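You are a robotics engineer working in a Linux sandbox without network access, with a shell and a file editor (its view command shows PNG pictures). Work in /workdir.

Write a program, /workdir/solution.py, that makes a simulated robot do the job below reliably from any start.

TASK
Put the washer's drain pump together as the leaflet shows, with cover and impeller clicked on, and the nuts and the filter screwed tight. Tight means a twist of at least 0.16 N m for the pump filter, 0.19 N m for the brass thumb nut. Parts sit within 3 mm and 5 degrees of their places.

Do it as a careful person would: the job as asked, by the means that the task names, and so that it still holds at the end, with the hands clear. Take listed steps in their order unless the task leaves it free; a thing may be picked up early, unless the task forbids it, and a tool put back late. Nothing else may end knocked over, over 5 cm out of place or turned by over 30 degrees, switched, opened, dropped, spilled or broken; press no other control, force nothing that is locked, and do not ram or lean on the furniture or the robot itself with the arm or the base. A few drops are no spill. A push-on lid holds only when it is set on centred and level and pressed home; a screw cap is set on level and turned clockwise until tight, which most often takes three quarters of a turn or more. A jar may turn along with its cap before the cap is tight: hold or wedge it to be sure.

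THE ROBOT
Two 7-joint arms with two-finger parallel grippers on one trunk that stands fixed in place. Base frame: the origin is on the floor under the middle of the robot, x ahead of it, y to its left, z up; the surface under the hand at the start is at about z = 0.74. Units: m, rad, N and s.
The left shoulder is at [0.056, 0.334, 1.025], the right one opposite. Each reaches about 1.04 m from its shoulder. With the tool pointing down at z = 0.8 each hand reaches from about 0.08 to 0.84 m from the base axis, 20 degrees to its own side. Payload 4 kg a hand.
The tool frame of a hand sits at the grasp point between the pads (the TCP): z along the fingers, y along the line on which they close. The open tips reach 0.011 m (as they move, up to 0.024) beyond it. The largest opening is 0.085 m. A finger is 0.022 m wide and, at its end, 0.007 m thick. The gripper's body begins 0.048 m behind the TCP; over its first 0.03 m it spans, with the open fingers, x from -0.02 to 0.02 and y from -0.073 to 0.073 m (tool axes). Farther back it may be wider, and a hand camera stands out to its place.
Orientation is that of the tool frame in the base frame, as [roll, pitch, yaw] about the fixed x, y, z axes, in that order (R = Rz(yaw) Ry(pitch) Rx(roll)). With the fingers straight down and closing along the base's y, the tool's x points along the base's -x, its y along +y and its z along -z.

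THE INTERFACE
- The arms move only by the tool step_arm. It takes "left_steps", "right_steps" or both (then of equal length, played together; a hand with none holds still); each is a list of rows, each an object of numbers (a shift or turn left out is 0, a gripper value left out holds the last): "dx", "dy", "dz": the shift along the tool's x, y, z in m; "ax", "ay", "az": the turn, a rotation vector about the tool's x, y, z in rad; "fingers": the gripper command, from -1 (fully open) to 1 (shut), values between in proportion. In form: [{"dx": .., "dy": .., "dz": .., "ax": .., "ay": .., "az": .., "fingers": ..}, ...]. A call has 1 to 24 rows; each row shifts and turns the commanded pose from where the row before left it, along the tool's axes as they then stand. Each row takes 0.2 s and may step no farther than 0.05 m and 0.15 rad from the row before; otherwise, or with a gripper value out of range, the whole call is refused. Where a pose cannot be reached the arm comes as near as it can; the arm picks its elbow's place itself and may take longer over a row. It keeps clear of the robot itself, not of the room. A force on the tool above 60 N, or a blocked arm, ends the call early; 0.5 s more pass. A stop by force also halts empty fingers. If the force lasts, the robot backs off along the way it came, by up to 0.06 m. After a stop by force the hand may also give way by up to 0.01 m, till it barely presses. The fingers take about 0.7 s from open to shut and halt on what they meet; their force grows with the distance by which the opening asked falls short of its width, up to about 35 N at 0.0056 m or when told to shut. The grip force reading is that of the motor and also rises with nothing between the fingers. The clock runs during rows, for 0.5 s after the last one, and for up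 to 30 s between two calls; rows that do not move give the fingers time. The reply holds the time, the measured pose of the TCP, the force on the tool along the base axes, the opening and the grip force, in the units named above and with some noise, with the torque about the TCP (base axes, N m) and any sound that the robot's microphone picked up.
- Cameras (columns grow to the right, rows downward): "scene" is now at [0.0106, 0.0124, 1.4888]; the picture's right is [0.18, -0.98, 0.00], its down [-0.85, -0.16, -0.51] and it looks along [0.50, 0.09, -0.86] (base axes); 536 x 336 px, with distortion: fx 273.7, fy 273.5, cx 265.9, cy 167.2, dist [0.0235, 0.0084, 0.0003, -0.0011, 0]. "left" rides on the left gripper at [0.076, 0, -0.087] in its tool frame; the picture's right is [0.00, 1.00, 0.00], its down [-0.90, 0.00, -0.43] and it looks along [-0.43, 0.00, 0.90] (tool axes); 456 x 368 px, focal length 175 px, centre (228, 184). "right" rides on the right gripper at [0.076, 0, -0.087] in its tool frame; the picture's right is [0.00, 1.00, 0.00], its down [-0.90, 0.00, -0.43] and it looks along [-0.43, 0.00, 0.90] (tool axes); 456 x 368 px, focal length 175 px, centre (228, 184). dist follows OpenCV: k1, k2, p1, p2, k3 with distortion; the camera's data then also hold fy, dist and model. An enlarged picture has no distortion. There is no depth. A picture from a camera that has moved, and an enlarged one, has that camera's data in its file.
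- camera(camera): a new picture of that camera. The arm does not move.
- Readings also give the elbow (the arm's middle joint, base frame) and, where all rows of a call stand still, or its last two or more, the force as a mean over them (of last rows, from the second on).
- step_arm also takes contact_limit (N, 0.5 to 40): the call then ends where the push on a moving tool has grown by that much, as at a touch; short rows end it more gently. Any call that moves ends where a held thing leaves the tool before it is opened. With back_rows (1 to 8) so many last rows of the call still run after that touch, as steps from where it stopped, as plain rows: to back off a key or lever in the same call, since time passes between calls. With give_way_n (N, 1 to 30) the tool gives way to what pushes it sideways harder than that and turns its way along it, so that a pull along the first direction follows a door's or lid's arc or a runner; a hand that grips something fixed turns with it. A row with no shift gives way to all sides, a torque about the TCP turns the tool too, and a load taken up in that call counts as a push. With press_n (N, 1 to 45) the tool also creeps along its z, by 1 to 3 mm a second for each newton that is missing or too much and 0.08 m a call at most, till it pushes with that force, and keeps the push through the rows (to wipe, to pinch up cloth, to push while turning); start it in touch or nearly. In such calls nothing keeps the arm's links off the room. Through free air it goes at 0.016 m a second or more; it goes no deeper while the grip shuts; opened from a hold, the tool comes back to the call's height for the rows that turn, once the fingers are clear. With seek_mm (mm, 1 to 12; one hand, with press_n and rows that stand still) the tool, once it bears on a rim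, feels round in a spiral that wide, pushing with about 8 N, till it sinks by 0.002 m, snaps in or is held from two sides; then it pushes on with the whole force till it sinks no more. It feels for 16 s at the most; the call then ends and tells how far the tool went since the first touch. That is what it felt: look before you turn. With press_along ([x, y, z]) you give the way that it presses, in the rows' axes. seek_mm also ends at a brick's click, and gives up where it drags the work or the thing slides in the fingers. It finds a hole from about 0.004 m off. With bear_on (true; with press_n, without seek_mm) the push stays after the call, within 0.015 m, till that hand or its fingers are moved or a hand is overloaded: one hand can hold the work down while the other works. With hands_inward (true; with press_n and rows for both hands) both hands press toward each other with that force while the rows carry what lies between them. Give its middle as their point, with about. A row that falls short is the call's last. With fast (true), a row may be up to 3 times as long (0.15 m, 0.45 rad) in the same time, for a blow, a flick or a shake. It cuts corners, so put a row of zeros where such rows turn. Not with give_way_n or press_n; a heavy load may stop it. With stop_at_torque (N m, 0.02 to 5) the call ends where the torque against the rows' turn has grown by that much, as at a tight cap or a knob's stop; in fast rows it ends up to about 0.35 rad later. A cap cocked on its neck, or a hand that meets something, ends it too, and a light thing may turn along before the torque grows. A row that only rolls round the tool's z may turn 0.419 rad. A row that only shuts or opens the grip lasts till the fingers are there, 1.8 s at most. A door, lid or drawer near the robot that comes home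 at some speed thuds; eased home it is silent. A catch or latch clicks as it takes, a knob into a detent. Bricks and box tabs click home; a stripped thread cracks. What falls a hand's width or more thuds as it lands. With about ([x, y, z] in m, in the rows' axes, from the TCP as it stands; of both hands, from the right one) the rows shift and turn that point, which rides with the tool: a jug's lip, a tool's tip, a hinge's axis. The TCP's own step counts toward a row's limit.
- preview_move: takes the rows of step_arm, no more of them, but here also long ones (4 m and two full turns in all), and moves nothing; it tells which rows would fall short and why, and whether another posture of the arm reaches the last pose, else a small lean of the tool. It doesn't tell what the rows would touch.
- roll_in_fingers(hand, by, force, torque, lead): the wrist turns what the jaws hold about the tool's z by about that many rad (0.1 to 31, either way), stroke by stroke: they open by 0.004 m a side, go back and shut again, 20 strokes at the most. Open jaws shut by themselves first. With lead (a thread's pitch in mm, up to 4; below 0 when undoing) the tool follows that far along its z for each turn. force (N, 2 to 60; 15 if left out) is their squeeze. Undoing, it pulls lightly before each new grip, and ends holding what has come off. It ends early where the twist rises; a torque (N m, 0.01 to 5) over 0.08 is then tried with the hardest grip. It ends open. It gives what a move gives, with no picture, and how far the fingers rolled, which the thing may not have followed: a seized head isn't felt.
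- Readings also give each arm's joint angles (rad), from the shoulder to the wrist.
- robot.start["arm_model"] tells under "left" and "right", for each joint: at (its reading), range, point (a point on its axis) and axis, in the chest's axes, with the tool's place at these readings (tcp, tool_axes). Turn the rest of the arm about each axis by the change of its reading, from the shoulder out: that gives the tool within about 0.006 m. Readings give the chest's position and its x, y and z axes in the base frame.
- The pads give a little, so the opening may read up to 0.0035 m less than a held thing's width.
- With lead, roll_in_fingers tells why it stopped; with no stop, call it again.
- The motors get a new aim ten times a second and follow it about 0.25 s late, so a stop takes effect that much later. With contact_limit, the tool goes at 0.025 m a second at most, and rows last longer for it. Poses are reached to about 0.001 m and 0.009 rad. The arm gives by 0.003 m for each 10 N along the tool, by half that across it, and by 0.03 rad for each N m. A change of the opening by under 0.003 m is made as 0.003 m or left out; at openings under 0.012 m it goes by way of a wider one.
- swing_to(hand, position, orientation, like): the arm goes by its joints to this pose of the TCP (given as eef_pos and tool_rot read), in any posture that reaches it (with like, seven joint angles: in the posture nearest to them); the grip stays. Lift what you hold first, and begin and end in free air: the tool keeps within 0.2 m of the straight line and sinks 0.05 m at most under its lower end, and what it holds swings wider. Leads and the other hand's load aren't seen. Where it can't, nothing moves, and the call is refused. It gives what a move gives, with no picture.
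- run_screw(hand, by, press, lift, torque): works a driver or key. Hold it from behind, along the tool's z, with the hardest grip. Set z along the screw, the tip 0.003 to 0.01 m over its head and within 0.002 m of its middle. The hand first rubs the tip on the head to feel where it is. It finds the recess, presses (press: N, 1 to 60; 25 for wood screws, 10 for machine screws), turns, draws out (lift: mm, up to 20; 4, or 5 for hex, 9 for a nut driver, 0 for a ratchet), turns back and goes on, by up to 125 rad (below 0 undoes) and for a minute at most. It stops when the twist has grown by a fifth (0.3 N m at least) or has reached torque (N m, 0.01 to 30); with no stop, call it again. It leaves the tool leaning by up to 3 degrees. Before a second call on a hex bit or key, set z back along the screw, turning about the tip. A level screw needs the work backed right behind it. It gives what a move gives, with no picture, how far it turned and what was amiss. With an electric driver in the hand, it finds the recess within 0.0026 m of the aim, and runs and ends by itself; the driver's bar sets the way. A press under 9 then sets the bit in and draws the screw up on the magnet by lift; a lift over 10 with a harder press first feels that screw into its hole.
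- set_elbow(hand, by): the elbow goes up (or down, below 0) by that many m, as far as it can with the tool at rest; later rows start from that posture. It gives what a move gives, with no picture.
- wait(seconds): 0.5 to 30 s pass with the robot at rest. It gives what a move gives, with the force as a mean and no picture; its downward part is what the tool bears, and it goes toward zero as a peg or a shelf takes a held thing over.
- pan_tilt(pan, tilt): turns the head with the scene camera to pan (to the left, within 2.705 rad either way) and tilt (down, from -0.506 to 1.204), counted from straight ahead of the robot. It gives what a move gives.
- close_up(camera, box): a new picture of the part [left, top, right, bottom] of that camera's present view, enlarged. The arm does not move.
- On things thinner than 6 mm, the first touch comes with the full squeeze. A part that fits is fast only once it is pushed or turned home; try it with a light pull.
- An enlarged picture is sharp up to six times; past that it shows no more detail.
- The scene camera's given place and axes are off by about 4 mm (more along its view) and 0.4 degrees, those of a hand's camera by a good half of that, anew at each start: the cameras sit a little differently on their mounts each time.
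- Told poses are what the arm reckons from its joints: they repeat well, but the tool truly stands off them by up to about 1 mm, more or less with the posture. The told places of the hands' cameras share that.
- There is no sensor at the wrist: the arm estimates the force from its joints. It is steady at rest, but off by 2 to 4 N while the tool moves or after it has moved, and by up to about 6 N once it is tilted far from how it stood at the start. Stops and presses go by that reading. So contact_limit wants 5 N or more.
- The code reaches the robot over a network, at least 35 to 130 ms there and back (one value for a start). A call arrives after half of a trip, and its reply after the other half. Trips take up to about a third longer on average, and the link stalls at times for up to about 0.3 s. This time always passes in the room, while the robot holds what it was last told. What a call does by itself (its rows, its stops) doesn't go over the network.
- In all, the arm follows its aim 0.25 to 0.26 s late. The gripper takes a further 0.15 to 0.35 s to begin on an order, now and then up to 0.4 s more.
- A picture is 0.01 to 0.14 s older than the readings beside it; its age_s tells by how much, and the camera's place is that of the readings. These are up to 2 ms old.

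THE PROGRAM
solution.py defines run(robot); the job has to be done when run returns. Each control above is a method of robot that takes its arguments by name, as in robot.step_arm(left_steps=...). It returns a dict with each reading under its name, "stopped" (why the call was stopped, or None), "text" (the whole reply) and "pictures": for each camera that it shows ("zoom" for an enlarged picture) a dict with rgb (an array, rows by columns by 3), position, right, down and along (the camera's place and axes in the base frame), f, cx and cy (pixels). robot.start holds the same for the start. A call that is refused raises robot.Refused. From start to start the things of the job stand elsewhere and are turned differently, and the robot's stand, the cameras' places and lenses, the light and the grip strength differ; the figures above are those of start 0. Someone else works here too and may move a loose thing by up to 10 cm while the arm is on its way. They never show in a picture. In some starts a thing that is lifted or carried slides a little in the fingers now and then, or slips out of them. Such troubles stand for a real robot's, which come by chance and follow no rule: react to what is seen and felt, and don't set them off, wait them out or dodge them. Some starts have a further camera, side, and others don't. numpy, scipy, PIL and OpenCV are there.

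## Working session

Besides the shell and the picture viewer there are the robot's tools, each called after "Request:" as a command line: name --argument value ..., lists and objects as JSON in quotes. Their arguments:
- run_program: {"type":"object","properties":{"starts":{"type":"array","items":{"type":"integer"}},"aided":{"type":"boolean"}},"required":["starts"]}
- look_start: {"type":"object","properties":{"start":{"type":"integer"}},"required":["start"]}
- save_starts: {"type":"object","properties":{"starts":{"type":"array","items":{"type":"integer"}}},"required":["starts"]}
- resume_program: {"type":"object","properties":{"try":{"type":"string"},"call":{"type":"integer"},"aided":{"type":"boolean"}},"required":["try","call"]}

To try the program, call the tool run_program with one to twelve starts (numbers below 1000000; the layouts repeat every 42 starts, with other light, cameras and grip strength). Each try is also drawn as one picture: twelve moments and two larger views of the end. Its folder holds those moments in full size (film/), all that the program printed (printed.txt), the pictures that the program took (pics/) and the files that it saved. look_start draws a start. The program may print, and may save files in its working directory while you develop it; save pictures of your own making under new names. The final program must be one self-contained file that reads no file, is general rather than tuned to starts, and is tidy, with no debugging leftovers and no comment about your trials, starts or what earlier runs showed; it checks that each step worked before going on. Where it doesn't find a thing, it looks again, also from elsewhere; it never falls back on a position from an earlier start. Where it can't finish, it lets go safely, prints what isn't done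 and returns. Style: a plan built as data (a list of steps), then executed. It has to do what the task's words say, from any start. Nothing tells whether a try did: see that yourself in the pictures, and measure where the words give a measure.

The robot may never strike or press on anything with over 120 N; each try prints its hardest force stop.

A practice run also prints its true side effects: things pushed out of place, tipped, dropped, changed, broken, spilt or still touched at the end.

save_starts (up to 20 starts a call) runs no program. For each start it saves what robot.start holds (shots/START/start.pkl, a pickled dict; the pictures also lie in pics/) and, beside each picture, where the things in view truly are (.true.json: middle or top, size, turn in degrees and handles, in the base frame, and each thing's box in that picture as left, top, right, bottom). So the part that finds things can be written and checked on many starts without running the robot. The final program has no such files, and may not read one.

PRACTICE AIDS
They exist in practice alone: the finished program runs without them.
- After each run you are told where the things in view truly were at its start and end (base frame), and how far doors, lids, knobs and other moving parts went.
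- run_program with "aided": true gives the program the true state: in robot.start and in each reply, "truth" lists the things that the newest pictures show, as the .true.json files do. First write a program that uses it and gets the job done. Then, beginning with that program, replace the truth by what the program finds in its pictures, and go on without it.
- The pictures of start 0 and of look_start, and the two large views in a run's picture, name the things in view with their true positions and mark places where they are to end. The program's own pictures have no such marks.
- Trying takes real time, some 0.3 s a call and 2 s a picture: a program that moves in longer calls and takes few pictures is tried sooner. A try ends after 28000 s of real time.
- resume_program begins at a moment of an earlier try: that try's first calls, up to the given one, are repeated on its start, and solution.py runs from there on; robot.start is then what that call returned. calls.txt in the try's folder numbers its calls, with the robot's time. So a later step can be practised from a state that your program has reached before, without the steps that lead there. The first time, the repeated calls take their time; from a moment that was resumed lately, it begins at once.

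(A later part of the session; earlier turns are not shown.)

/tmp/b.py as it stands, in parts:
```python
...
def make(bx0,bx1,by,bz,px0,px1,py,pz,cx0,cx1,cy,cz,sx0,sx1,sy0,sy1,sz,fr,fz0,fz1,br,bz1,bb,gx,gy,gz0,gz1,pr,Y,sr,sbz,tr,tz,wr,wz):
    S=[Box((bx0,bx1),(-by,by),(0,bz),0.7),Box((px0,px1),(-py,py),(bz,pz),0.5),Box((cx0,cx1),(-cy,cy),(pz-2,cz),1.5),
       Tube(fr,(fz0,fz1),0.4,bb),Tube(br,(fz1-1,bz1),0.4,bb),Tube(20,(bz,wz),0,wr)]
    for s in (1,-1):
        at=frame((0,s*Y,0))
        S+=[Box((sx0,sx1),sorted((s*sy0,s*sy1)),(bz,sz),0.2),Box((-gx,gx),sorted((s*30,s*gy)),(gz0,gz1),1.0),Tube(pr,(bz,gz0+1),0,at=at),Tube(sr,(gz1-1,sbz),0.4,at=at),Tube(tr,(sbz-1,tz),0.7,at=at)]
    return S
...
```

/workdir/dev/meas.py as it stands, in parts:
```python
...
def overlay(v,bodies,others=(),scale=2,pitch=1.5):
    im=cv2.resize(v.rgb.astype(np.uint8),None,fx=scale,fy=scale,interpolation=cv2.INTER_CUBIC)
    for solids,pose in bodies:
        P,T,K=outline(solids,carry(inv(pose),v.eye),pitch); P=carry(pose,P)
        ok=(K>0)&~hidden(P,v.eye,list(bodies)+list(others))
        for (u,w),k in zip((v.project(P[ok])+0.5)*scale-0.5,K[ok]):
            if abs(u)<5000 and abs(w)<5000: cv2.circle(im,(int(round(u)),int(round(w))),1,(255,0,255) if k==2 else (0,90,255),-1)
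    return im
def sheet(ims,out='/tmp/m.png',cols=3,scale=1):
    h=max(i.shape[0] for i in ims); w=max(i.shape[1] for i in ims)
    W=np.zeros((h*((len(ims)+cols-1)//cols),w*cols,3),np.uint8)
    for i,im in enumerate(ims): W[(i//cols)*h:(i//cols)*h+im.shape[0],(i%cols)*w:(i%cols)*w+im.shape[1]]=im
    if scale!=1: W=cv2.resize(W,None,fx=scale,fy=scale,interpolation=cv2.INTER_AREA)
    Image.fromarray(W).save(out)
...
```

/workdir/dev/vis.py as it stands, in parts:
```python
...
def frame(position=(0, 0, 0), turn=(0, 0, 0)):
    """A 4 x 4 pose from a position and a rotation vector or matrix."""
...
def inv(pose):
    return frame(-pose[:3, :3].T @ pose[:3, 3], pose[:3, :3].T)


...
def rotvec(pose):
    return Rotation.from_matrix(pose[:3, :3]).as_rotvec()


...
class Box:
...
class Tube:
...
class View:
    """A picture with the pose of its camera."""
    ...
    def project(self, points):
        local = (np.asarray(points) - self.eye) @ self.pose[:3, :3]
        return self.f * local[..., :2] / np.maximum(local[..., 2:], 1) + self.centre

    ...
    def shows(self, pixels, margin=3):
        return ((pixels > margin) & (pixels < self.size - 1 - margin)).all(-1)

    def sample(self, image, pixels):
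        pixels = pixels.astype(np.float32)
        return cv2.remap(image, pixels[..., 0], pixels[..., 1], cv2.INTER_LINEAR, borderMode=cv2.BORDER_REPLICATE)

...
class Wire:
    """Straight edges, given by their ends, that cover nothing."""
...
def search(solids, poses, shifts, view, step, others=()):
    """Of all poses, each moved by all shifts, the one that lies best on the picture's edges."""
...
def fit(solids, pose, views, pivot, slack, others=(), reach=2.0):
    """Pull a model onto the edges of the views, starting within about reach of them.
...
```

View /tmp/m.png

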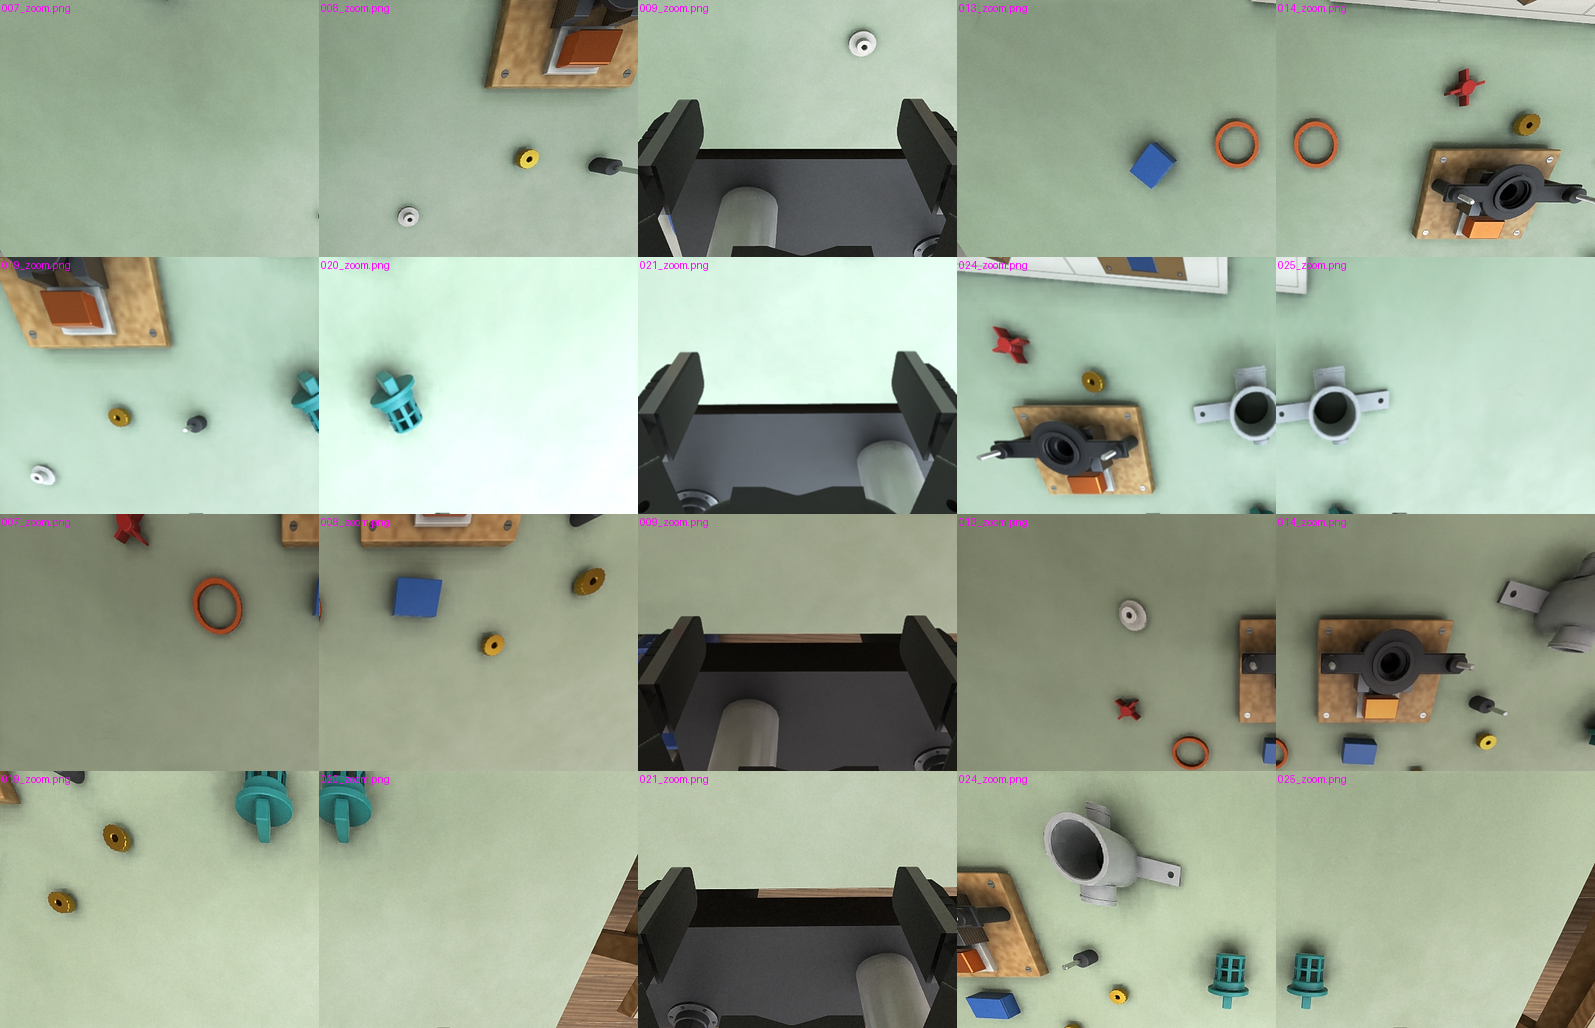

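```bash
cd /workdir; cat > dev/shapes.py <<'EOF'
TABLE = 740.0
STUD_Y = 67.5
COIL_X = -56.25


def both_sides(make):
    return [solid for side in (1, -1) for solid in make(side)]


def span(side, near, far):
    return sorted((side * near, side * far))


# The pump body: origin on the table under the well, x away from the coil, y along the studs.
PUMP = [
    Box((-85.2, 44.9), (-80, 80), (0, 17.9), 0.7),
    Box((-74.4, -37.5), (-27.2, 27.2), (17.9, 25.9), 0.5),
    Box((-70.1, -42.4), (-20.95, 20.95), (24, 44), 1.5),
    Tube(20, (17.9, 54.5), bore=11.5),
    Tube(34.05, (54.3, 60.05), 0.4, bore=17.75),
    Tube(22.5, (59, 64.2), 0.4, bore=17.75),
] + both_sides(lambda side: [
    Box((-34.1, 18), span(side, 19.25, 33.25), (17.9, 46), 0.2),
    Box((-10.65, 10.65), span(side, 30, 78), (54.4, 60), 1.0),
    Tube(8.7, (17.9, 55.4), at=frame((0, side * STUD_Y, 0))),
    Tube(8.9, (59, 68.9), 0.4, at=frame((0, side * STUD_Y, 0))),
    Tube(2.7, (68, 90.3), 0.7, at=frame((0, side * STUD_Y, 0))),
])

# The parts: origin in the middle of the underside, axes as they sit on the pump.
COVER = [Box((-17.6, 17.6), (-24.6, 24.6), (0, 22), 0.5)]
ROTOR = [Tube(9.97, (0, 24.1), 0.6), Tube(3.05, (23, 55), 0.6)]
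GUIDE = [Tube(16.2, (0, 5.4), 0.4, bore=3.3), Tube(8.55, (4.4, 15.7), 0.4, bore=3.3)]
IMPELLER = [Tube(7.6, (0, 16.5), 0.3), Box((-19, 19), (-1.5, 1.5), (0, 14.7), 0.3),
            Box((-1.5, 1.5), (-19, 19), (0, 14.7), 0.3)]
RING = [Tube(28.95, (0, 8.5), 0.3, bore=23.3)]
NUT = [Tube(12.24, (4, 13.6), 0.3, bore=3.2), Tube(8.8, (0, 5), 0.3)]
HOUSING = [
    Tube(28.15, (0, 72), 0.5, bore=22.75),
    Tube(10.9, (20, 45), 0.5, at=frame((0, -7.5, 19.9), -np.pi / 2 * Y)),
    Tube(17.05, (20, 46.2), 0.5, at=frame((0, 0, 40.4), np.pi / 2 * Y)),
] + both_sides(lambda side: [
    Box((-11.05, 11.05), span(side, 24, 78), (0, 5.85), 0.3),
    Tube(3.15, (5.8, 5.9), at=frame((0, side * STUD_Y, 0))),
])
FILTER = [Tube(19.8, (0, 35.8), 0.3), Tube(22.1, (34.8, 47.3), 0.5), Tube(28.9, (46.3, 52.1), 0.7),
          Box((-24.8, 24.8), (-6.05, 6.05), (50, 70), 1.5)]
EOF
cat > dev/off.py <<'EOF'
import sys,pickle,json,glob,time
sys.path.insert(0,'/workdir/dev')
from meas import *
np.set_printoptions(precision=2,suppress=True,linewidth=170)
exec(open('/workdir/dev/shapes.py').read())
STARTS=[0,1,2,3,5,8,9,11,12,14,16,19]
def survey(s): return pickle.load(open(f'/workdir/runs/008_start{s}/survey.pkl','rb'))
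def truths(s):
    d={}
    for f in sorted(glob.glob(f'/workdir/shots/{s}/pics/*.true.json')):
        for t in json.load(open(f))['things']: d[(t['name'].split()[-1],tuple(t['centre']))]=t
    return [(k[0],t) for k,t in d.items()]
def toolpose(r,side): return frame(np.array(r[side+'_eef_pos'])*1000,Rotation.from_euler('xyz',r[side+'_tool_rot']).as_matrix())
EOF
cat > /tmp/c.py <<'EOF'
exec(open('dev/off.py').read())
SH=dict(cover=COVER,rotor=ROTOR[:1],guide=GUIDE,impeller=IMPELLER,ring=RING,nut=NUT,housing=HOUSING[:1],filter=FILTER[:1])
stats={}
for s in STARTS:
    S=survey(s)
    for k,d in S.items():
        if k=='truth' or k[2]==2: continue
        v=View(d['pic']); rgb=cv2.GaussianBlur(v.rgb,(0,0),1.0)+8
        g=rgb[...,1]; m=(g>rgb[...,0])&(g>rgb[...,2]); tab=np.median(rgb[m],0)
        lg=np.log(rgb/tab); F=np.dstack([lg[...,1],lg[...,0]-lg[...,1],lg[...,2]-lg[...,1]])
        stats.setdefault('tablecol',[]).append(tab); stats.setdefault('table',[]).append(np.median(F[m],0))
        for n,t in truths(s):
            if n not in SH: continue
            c=np.array(t['centre'])*1000
            off=dict(ring=[(26*np.cos(a),26*np.sin(a),3) for a in range(6)],nut=[(7*np.cos(a),7*np.sin(a),6) for a in range(6)],guide=[(11*np.cos(a),11*np.sin(a),-2) for a in range(6)],rotor=[(0,0,-14)],housing=[(25*np.cos(a),25*np.sin(a),35) for a in range(6)],filter=[(8*np.cos(a),8*np.sin(a),10) for a in range(6)]).get(n,[(0,0,5)])
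            uv=v.project(c+np.array(off))
            if v.shows(uv,10).all(): stats.setdefault(n,[]).append(np.median(v.sample(F,uv[None])[0],0))
for n,a in stats.items():
    a=np.array(a); print(n,len(a),'min',a.min(0),'5%',np.percentile(a,5,0),'med',np.median(a,0),'95%',np.percentile(a,95,0),'max',a.max(0))
EOF
python3 /tmp/c.py
cat > /tmp/p.py <<'EOF'
exec(open('dev/off.py').read())
# pad dims from the 24 pad pictures
def pads(t0,t1,rr,base,g=42.55,tip=11.0):
    L=[]
    for s in(1,-1):
        c=np.array([11-rr,0,tip-rr])+rr*np.array([0.64,0,0.77])
        L+=[[(-11,s*g,-16),(-11,s*g,tip-5)],[(-6,s*g,tip),(6,s*g,tip)],[(11,s*(g+t0),-25),(11,s*(g+t0),tip-6)],[(11,s*(g+t1),-25),(11,s*(g+t1),tip-6)],
            [c+[0,s*(g+1),0],c+[0,s*(g+t1-0.5),0]],[(11,s*(g+t0+0.5),base),(11,s*(g+t1-0.5),base)]]
    return [Wire(*L)]
ims=[]
for s in (0,3,12):
    S=survey(s)
    for side in('left','right'):
        d=S[side,0,2]; v=View(d['pic']); tool=toolpose(d['r'],side)
        sol=pads(1.2,7.3,4.5,-26.5)
        g=np.arange(-5,5.1,0.7); sh=np.array([(a,b,c) for a in g for b in g for c in np.arange(-8,8.1,1.5)])@v.pose[:3,:3].T
        p=search(sol,[tool],sh,v,0.8)
        p,share=fit(sol,p,[v],v.pose,[3,3,4,.004,.004,.004],reach=1.0)
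        C=inv(v.told)@tool@inv(p)@v.told; print(s,side,C[:3,3],np.degrees(rotvec(C)),round(share,2))
        ims.append(overlay(v,[(sol,p)],scale=3,pitch=1)[330:1000])
sheet(ims[:4],cols=1,scale=0.8)
EOF
python3 /tmp/p.py
```

```text
tablecol 96 min [136.68 143.29 119.49] 5% [145.02 157.15 132.41] med [175.66 187.71 160.17] 95% [211.46 223.03 202.21] max [234.84 262.39 246.41]
table 96 min [-0. -0. -0.] 5% [-0. -0. -0.] med [0. 0. 0.] 95% [0.   0.   0.01] max [0.   0.01 0.01]
rotor 28 min [-1.37  0.03  0.04] 5% [-1.28  0.03  0.09] med [-1.01  0.06  0.14] 95% [-0.39  0.08  0.2 ] max [-0.26  0.09  0.2 ]
impeller 22 min [-1.25  0.85  0.05] 5% [-1.24  0.87  0.06] med [-1.06  1.2   0.1 ] 95% [-0.7   1.28  0.14] max [-0.62  1.29  0.14]
guide 24 min [-0.03  0.06  0.09] 5% [-0.02  0.06  0.09] med [0.07 0.09 0.13] 95% [0.15 0.1  0.14] max [0.17 0.1  0.14]
cover 21 min [-0.72 -0.47  0.44] 5% [-0.71 -0.45  0.48] med [-0.51 -0.39  0.64] 95% [-0.27 -0.19  0.69] max [-0.22 -0.16  0.7 ]
nut 48 min [-0.94  0.08 -1.08] 5% [-0.82  0.08 -1.05] med [-0.4   0.34 -0.86] 95% [ 0.27  0.41 -0.18] max [ 0.28  0.43 -0.08]
ring 17 min [-0.89  0.26 -0.51] 5% [-0.87  0.35 -0.48] med [-0.55  0.71 -0.36] 95% [-0.38  0.79 -0.13] max [-0.26  0.8  -0.12]
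filter 22 min [-0.59 -0.87  0.09] 5% [-0.55 -0.87  0.1 ] med [-0.45 -0.67  0.13] 95% [-0.26 -0.52  0.16] max [-0.17 -0.48  0.17]
housing 11 min [-0.31  0.02  0.05] 5% [-0.26  0.03  0.08] med [-0.07  0.06  0.15] 95% [-0.    0.07  0.17] max [0.   0.07 0.17]
0 left [0.49 2.81 0.5 ] [0.06 0.05 0.06] 0.76
0 right [ 1.62  1.4  -3.93] [0.2  0.09 0.19] 0.73
3 left [-0.19  0.18  0.54] [ 0.14 -0.06  0.11] 0.76
3 right [-0.25  1.51 -3.34] [0.19 0.04 0.14] 0.73
12 left [-1.87 -1.37  0.72] [0.11 0.01 0.14] 0.76
12 right [1.09 1.89 1.58] [ 0.09 -0.01  0.12] 0.78
```

View /tmp/m.png

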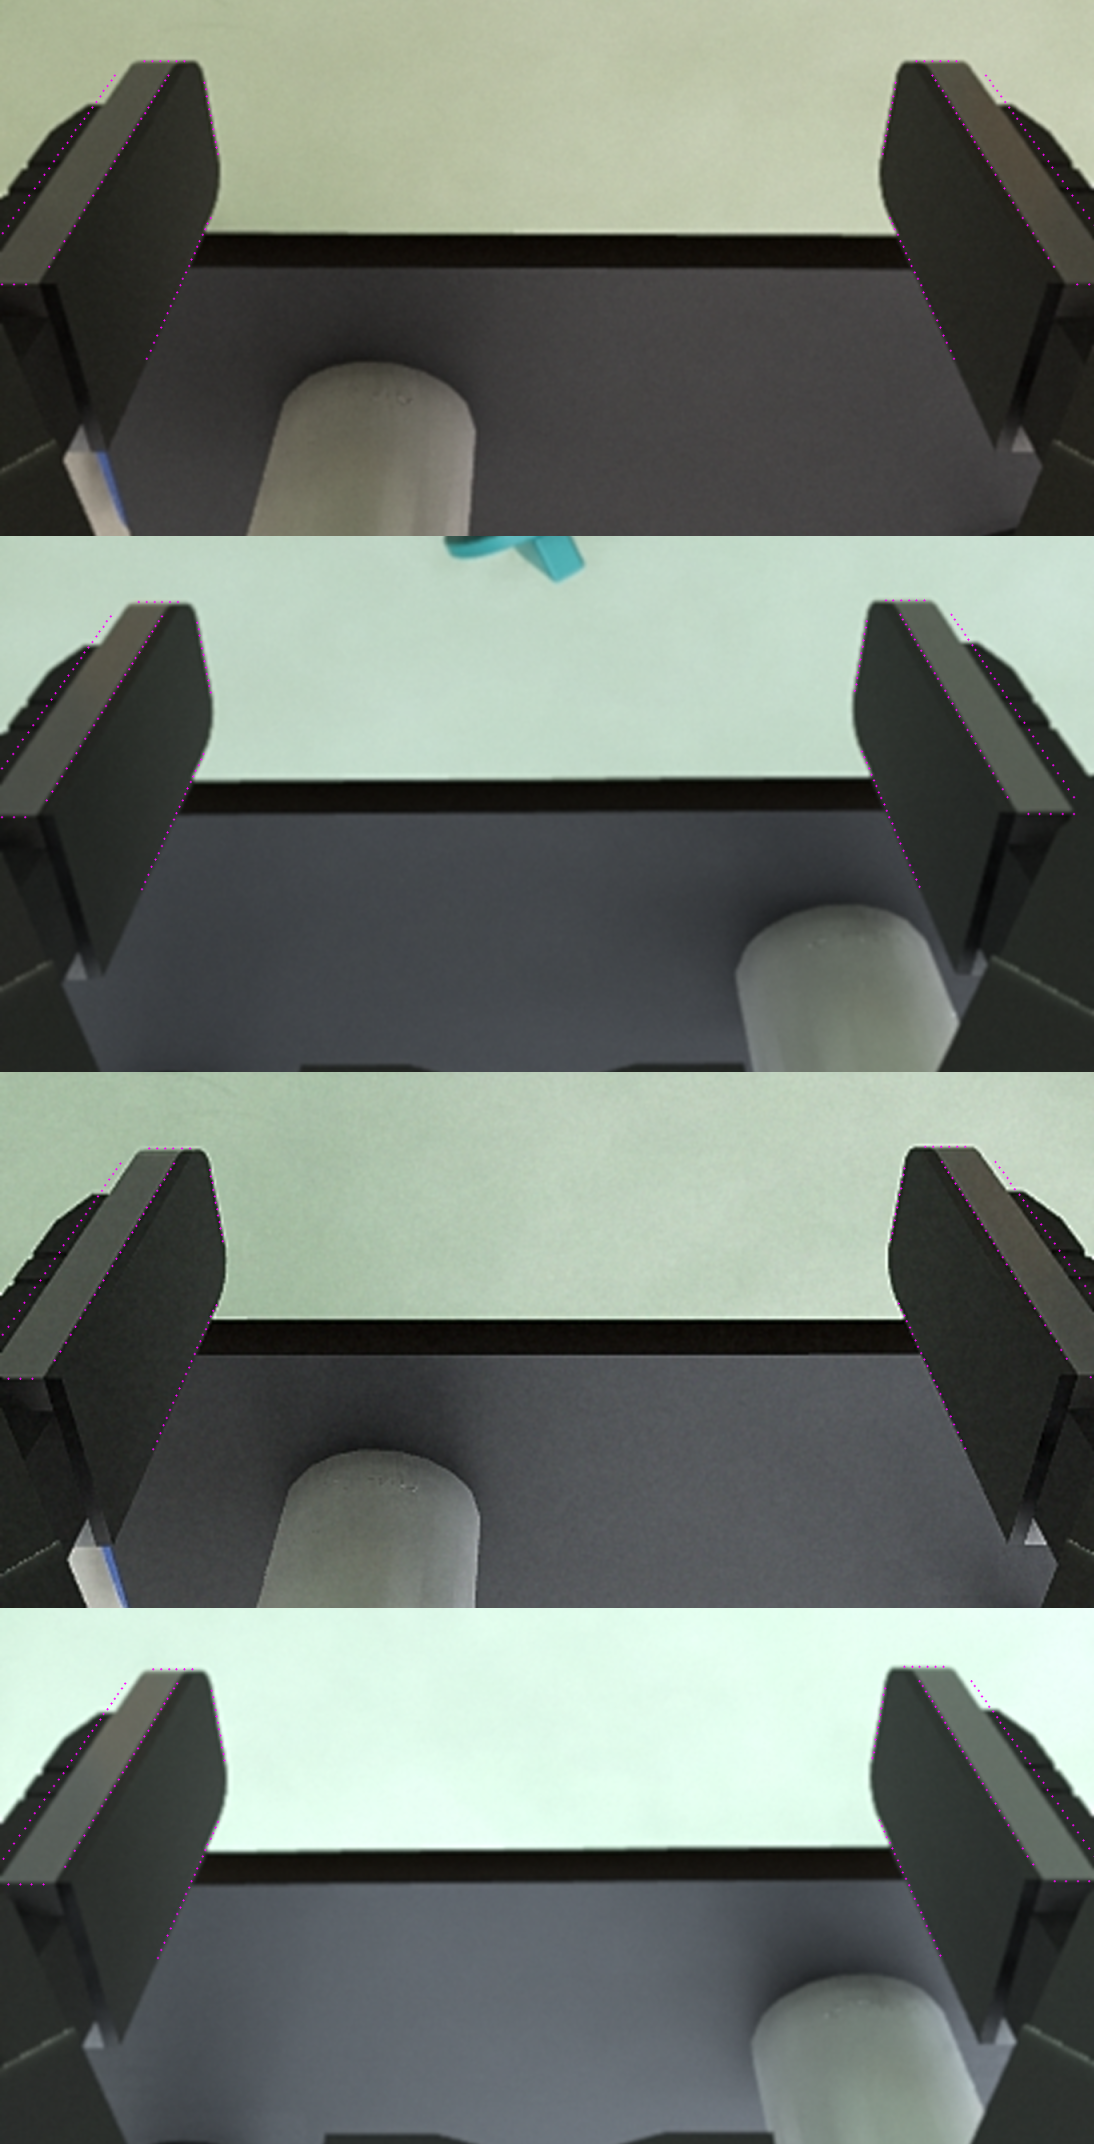

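```bash
cd /workdir && ls && cat dev/vis.py && cat dev/shapes.py
```

```text
dev
pics
runs
shots
solution.py
start0
import cv2
import numpy as np
from scipy.spatial.transform import Rotation

X, Y, Z = np.eye(3)


def unit(v):
    v = np.asarray(v, float)
    return v / np.maximum(np.linalg.norm(v, axis=-1, keepdims=True), 1e-12)


def frame(position=(0, 0, 0), turn=(0, 0, 0)):
    """A 4 x 4 pose from a position and a rotation vector or matrix."""
    pose = np.eye(4)
    turn = np.asarray(turn, float)
    pose[:3, :3] = turn if turn.ndim == 2 else Rotation.from_rotvec(turn).as_matrix()
    pose[:3, 3] = position
    return pose


def inv(pose):
    return frame(-pose[:3, :3].T @ pose[:3, 3], pose[:3, :3].T)


def carry(pose, points):
    return np.asarray(points, float) @ pose[:3, :3].T + pose[:3, 3]


def rotvec(pose):
    return Rotation.from_matrix(pose[:3, :3]).as_rotvec()


def slab(start, way, low, high):
    way = np.where(np.abs(way) < 1e-9, 1e-9, way)
    a, b = (low - start) / way, (high - start) / way
    return np.minimum(a, b), np.maximum(a, b)


class Box:
    def __init__(self, x, y, z, bevel=0.0, at=None):
        self.low, self.high = np.array([x, y, z], float).T
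        self.bevel, self.at = bevel, np.eye(4) if at is None else at

    def edges(self, eye, pitch):
        """Points of the edges, each with its tangent and the normals of its two faces."""
        low, high = self.low + self.bevel, self.high - self.bevel
        for i in range(3):
            j, k = (i + 1) % 3, (i + 2) % 3
            count = max(1, int((high[i] - low[i]) / pitch + 0.31))
            for sj in (-1, 1):
                for sk in (-1, 1):
                    points = np.zeros((count, 3))
                    points[:, i] = low[i] + (np.arange(count) + 0.5) / count * (high[i] - low[i])
                    points[:, j] = high[j] if sj > 0 else low[j]
                    points[:, k] = high[k] if sk > 0 else low[k]
                    yield points, np.eye(3)[i], sj * np.eye(3)[j], sk * np.eye(3)[k]

    def depth(self, start, way):
        """The length that each ray runs inside the solid."""
        skin = 0.15 + 0.35 * self.bevel
        near, far = slab(start, way, self.low + skin, self.high - skin)
        return far.min(1) - np.maximum(near.max(1), 0)

    def distance(self, points):
        out = np.maximum(self.low - points, points - self.high)
        return np.linalg.norm(np.maximum(out, 0), axis=1) + np.minimum(out.max(1), 0)


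class Tube:
    def __init__(self, radius, z, bevel=0.0, bore=0.0, at=None):
        self.radius, self.z, self.bore = radius, z, bore
        self.bevel, self.at = bevel, np.eye(4) if at is None else at

    def edges(self, eye, pitch):
        low, high = self.z[0] + self.bevel, self.z[1] - self.bevel
        for radius, side in ((self.radius - self.bevel, 1), (self.bore + self.bevel, -1))[:2 if self.bore else 1]:
            count = max(16, int(2 * np.pi * radius / pitch + 0.31))
            angle = np.arange(count) * 2 * np.pi / count
            out = np.column_stack([np.cos(angle), np.sin(angle), 0 * angle])
            for height, face in ((low, -Z), (high, Z)):
                yield radius * out + height * Z, np.cross(Z, out), side * out, face
        count = max(1, int((high - low) / pitch + 0.31))
        heights = low + (np.arange(count) + 0.5) / count * (high - low)
        spread = np.arccos(min(1.0, self.radius / max(np.hypot(*eye[:2]), 1e-6)))
        for side in (-1, 1):
            angle = np.arctan2(eye[1], eye[0]) + side * spread
            out = np.array([np.cos(angle), np.sin(angle), 0])
            across = np.cross(Z, out) * 0.01
            yield (self.radius - self.bevel) * out + heights[:, None] * Z, Z, out + across, out - across

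    def depth(self, start, way):
        skin = 0.15 + 0.35 * self.bevel
        a = np.maximum((way[:, :2] ** 2).sum(1), 1e-12)
        middle = -(start[:, :2] * way[:, :2]).sum(1) / a
        miss = (start[:, :2] ** 2).sum(1) - a * middle ** 2
        near, far = slab(start[:, 2], way[:, 2], self.z[0] + skin, self.z[1] - skin)

        def within(radius):
            half = np.sqrt(np.maximum(radius ** 2 - miss, 0) / a)
            return np.maximum(np.minimum(far, middle + half) - np.maximum(np.maximum(near, 0), middle - half), 0)
        return within(self.radius - skin) - (within(self.bore + skin) if self.bore else 0)

    def distance(self, points):
        out = np.column_stack([np.hypot(points[:, 0], points[:, 1]) - self.radius,
                               np.maximum(self.z[0] - points[:, 2], points[:, 2] - self.z[1])])
        return np.linalg.norm(np.maximum(out, 0), axis=1) + np.minimum(out.max(1), 0)


def outline(solids, eye, pitch):
    """Edge points seen from eye, their tangents, and their kinds: 0 turned away, 1 crease, 2 contour."""
    found = []
    for solid in solids:
        local = carry(inv(solid.at), eye)
        rows = [np.broadcast_arrays(*edge) for edge in solid.edges(local, pitch)]
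        points, tangents, one, two = (np.concatenate(column) for column in zip(*rows))
        sight = unit(local - points - solid.bevel * unit(one + two))
        a, b = (one * sight).sum(1, keepdims=True), (two * sight).sum(1, keepdims=True)
        contour = a * b < 0
        points = points + solid.bevel * unit(np.where(contour, np.abs(b) * one + np.abs(a) * two, one + two))
        found.append((carry(solid.at, points), tangents @ solid.at[:3, :3].T,
                      np.where(contour, 2, a > 0).ravel()))
    return [np.concatenate(column) for column in zip(*found)]


def hidden(points, eye, bodies):
    """Which points are covered by the bodies, given as (solids, pose)."""
    covered = np.zeros(len(points), bool)
    way = unit(eye - points)
    for solids, pose in bodies:
        for solid in solids:
            back = inv(pose @ solid.at)
            covered |= solid.depth(carry(back, points), way @ back[:3, :3].T) > 0.01
    return covered


class View:
    """A picture with the pose of its camera."""

    def __init__(self, picture, correction=np.eye(4), covers=()):
        self.covers = covers
        axes = np.column_stack([picture[name] for name in ("right", "down", "along")])
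        self.told = frame(1000 * np.asarray(picture["position"]), Rotation.from_matrix(axes).as_matrix())
        self.pose = self.told @ correction
        self.f, self.centre = picture["f"], np.array([picture["cx"], picture["cy"]]) - 0.5
        self.rgb = np.asarray(picture["rgb"], np.float32)
        self.size = np.array(self.rgb.shape[1::-1])
        self.soft = cv2.GaussianBlur(16 * np.sqrt(self.rgb + 6), (0, 0), 0.8)

    @property
    def eye(self):
        return self.pose[:3, 3]

    def project(self, points):
        local = (np.asarray(points) - self.eye) @ self.pose[:3, :3]
        return self.f * local[..., :2] / np.maximum(local[..., 2:], 1) + self.centre

    def on_level(self, pixels, height):
        """Where the rays through the pixels meet a level plane."""
        flat = (np.asarray(pixels, float) - self.centre) / self.f
        way = np.concatenate([flat, np.ones_like(flat[..., :1])], -1) @ self.pose[:3, :3].T
        return self.eye + way * (height - self.eye[2]) / np.minimum(way[..., 2:], -1e-3)

    def shows(self, pixels, margin=3):
        return ((pixels > margin) & (pixels < self.size - 1 - margin)).all(-1)

    def sample(self, image, pixels):
        pixels = pixels.astype(np.float32)
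        return cv2.remap(image, pixels[..., 0], pixels[..., 1], cv2.INTER_LINEAR, borderMode=cv2.BORDER_REPLICATE)

    def normals(self, points, tangents):
        along = unit(self.project(points + 0.1 * tangents) - self.project(points))
        return np.column_stack([-along[:, 1], along[:, 0]])

    def steps(self, pixels, normals, reach):
        """The colour steps within reach along each normal: their offsets and strengths (0 to 1)."""
        offsets = np.arange(-reach - 2, reach + 3)
        along = np.column_stack([normals[:, 1], -normals[:, 0]])
        lines = pixels[:, None] + offsets[:, None] * normals[:, None]
        colour = sum(self.sample(self.soft, lines + shift * along[:, None]) for shift in (-1.5, 0, 1.5)) / 3
        slope = np.linalg.norm(colour[:, 2:] - colour[:, :-2], axis=2) / 2
        before, here, after = slope[:, :-2], slope[:, 1:-1], slope[:, 2:]
        peak = (here > before) & (here >= after) & self.shows(lines[:, 2:-2], 1)
        where = offsets[2:-2] + np.where(peak, (after - before) / np.maximum(4 * here - 2 * before - 2 * after, 1e-6), 0)
        return where, peak * here ** 2 / (here ** 2 + 6.0 ** 2)

    def grain(self, blur):
        """How strongly, and in which direction, edges run at each pixel (doubled angle, two channels)."""
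        gx, gy = (cv2.Sobel(self.soft, cv2.CV_32F, 1 - i, i, scale=0.125) for i in (0, 1))
        xx, xy, yy = (gx * gx).sum(2), (gx * gy).sum(2), (gy * gy).sum(2)
        field = np.dstack([xx - yy, 2 * xy]) / (xx + yy + 6.0 ** 2)[..., None]
        return cv2.GaussianBlur(field, (0, 0), blur) * max(1.0, 0.7 * blur)

    def scale_at(self, point):
        """Pixels to the millimetre at a point."""
        return self.f / max((point - self.eye) @ self.pose[:3, 2], 1.0)


class Wire:
    """Straight edges, given by their ends, that cover nothing."""
    bevel, at = 0.0, np.eye(4)

    def __init__(self, *lines):
        self.lines = np.array(lines, float)

    def edges(self, eye, pitch):
        for start, end in self.lines:
            count = max(2, int(np.linalg.norm(end - start) / pitch + 0.31))
            yield start + (np.arange(count)[:, None] + 0.5) / count * (end - start), unit(end - start), Z, -Z

    def depth(self, start, way):
        return np.zeros(len(start))


def seen_edges(solids, pose, view, others, pitch):
    """The edge points that the view should show, their tangents and their weights."""
    points, tangents, kinds = outline(solids, carry(inv(pose), view.eye), pitch)
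    points = carry(pose, points)
    keep = (kinds > 0) & view.shows(view.project(points))
    keep[keep] = ~hidden(points[keep], view.eye, [(solids, pose), *view.covers, *others])
    return points[keep], tangents[keep] @ pose[:3, :3].T, np.where(kinds[keep] == 2, 1.0, 0.3)


def search(solids, poses, shifts, view, step, others=()):
    """Of all poses, each moved by all shifts, the one that lies best on the picture's edges."""
    field = view.grain(max(0.6, 0.6 * step * view.scale_at(poses[0][:3, 3])))
    best = (-np.inf, poses[0])
    for pose in poses:
        points, tangents, weights = seen_edges(solids, pose, view, others, max(1.5, step))
        if len(points) < 10:
            continue
        nx, ny = view.normals(points, tangents).T
        wanted = np.column_stack([nx * nx - ny * ny, 2 * nx * ny]) * weights[:, None] / weights.sum()
        scores = (view.sample(field, view.project(points + shifts[:, None])) * wanted).sum((1, 2))
        if scores.max() > best[0]:
            best = (scores.max(), frame(shifts[scores.argmax()]) @ pose)
    return best[1]


def fit(solids, pose, views, pivot, slack, others=(), reach=2.0):
    """Pull a model onto the edges of the views, starting within about reach of them.

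    slack tells how far it may shift along and turn about the axes of pivot.
    Returns the pose and the share of the model's edges that the pictures show.
    """
    change, stiffness = np.zeros(6), np.diag(1 / np.square(slack))
    now, share = pose, 0.0
    for width in reach * np.array([1, 0.7, 0.5, 0.35, 0.25, 0.15, 0.1, 0, 0]):
        normal, pull, met, total = stiffness.copy(), -stiffness @ change, 0.0, 1e-9
        for view in views:
            scale = view.scale_at(now[:3, 3])
            points, tangents, weights = seen_edges(solids, now, view, others, max(0.8, 4 / scale))
            if len(points) < 10:
                continue
            pixels, normals = view.project(points), view.normals(points, tangents)
            sigma = max(width * scale, 0.2 * scale, 0.8)
            offsets, strength = view.steps(pixels, normals, int(3 * sigma) + 1)
            belief = strength * np.exp(-0.5 * (offsets / sigma) ** 2)
            sure = belief.sum(1)
            error = (belief * offsets).sum(1) / np.maximum(sure, 1e-9)
            motions = [np.broadcast_to(axis, points.shape) for axis in pivot[:3, :3].T]
            motions += [np.cross(axis, points - pivot[:3, 3]) for axis in pivot[:3, :3].T]
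            slopes = np.column_stack([((view.project(points + 1e-4 * motion) - pixels) * normals).sum(1) / 1e-4
                                      for motion in motions])
            trust = weights * sure / (sure + 0.15) * 12 / weights.sum() / max(0.12 * scale, 0.3) ** 2
            normal += slopes.T @ (slopes * trust[:, None])
            pull += slopes.T @ (error * trust)
            met += (weights * np.minimum(2 * belief.max(1), 1)).sum()
            total += weights.sum()
        change += np.linalg.solve(normal, pull)
        now, share = pivot @ frame(change[:3], change[3:]) @ inv(pivot) @ pose, met / total
    return now, share
TABLE = 740.0
STUD_Y = 67.5
COIL_X = -56.25


def both_sides(make):
    return [solid for side in (1, -1) for solid in make(side)]


def span(side, near, far):
    return sorted((side * near, side * far))


# The pump body: origin on the table under the well, x away from the coil, y along the studs.
PUMP = [
    Box((-85.2, 44.9), (-80, 80), (0, 17.9), 0.7),
    Box((-74.4, -37.5), (-27.2, 27.2), (17.9, 25.9), 0.5),
    Box((-70.1, -42.4), (-20.95, 20.95), (24, 44), 1.5),
    Tube(20, (17.9, 54.5), bore=11.5),
    Tube(34.05, (54.3, 60.05), 0.4, bore=17.75),
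    Tube(22.5, (59, 64.2), 0.4, bore=17.75),
] + both_sides(lambda side: [
    Box((-34.1, 18), span(side, 19.25, 33.25), (17.9, 46), 0.2),
    Box((-10.65, 10.65), span(side, 30, 78), (54.4, 60), 1.0),
    Tube(8.7, (17.9, 55.4), at=frame((0, side * STUD_Y, 0))),
    Tube(8.9, (59, 68.9), 0.4, at=frame((0, side * STUD_Y, 0))),
    Tube(2.7, (68, 90.3), 0.7, at=frame((0, side * STUD_Y, 0))),
])

# The parts: origin in the middle of the underside, axes as they sit on the pump.
COVER = [Box((-17.6, 17.6), (-24.6, 24.6), (0, 22), 0.5)]
ROTOR = [Tube(9.97, (0, 24.1), 0.6), Tube(3.05, (23, 55), 0.6)]
GUIDE = [Tube(16.2, (0, 5.4), 0.4, bore=3.3), Tube(8.55, (4.4, 15.7), 0.4, bore=3.3)]
IMPELLER = [Tube(7.6, (0, 16.5), 0.3), Box((-19, 19), (-1.5, 1.5), (0, 14.7), 0.3),
            Box((-1.5, 1.5), (-19, 19), (0, 14.7), 0.3)]
RING = [Tube(28.95, (0, 8.5), 0.3, bore=23.3)]
NUT = [Tube(12.24, (4, 13.6), 0.3, bore=3.2), Tube(8.8, (0, 5), 0.3)]
HOUSING = [
    Tube(28.15, (0, 72), 0.5, bore=22.75),
    Tube(10.9, (20, 45), 0.5, at=frame((0, -7.5, 19.9), -np.pi / 2 * Y)),
    Tube(17.05, (20, 46.2), 0.5, at=frame((0, 0, 40.4), np.pi / 2 * Y)),
] + both_sides(lambda side: [
    Box((-11.05, 11.05), span(side, 24, 78), (0, 5.85), 0.3),
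    Tube(3.15, (5.8, 5.9), at=frame((0, side * STUD_Y, 0))),
])
FILTER = [Tube(19.8, (0, 35.8), 0.3), Tube(22.1, (34.8, 47.3), 0.5), Tube(28.9, (46.3, 52.1), 0.7),
          Box((-24.8, 24.8), (-6.05, 6.05), (50, 70), 1.5)]
```

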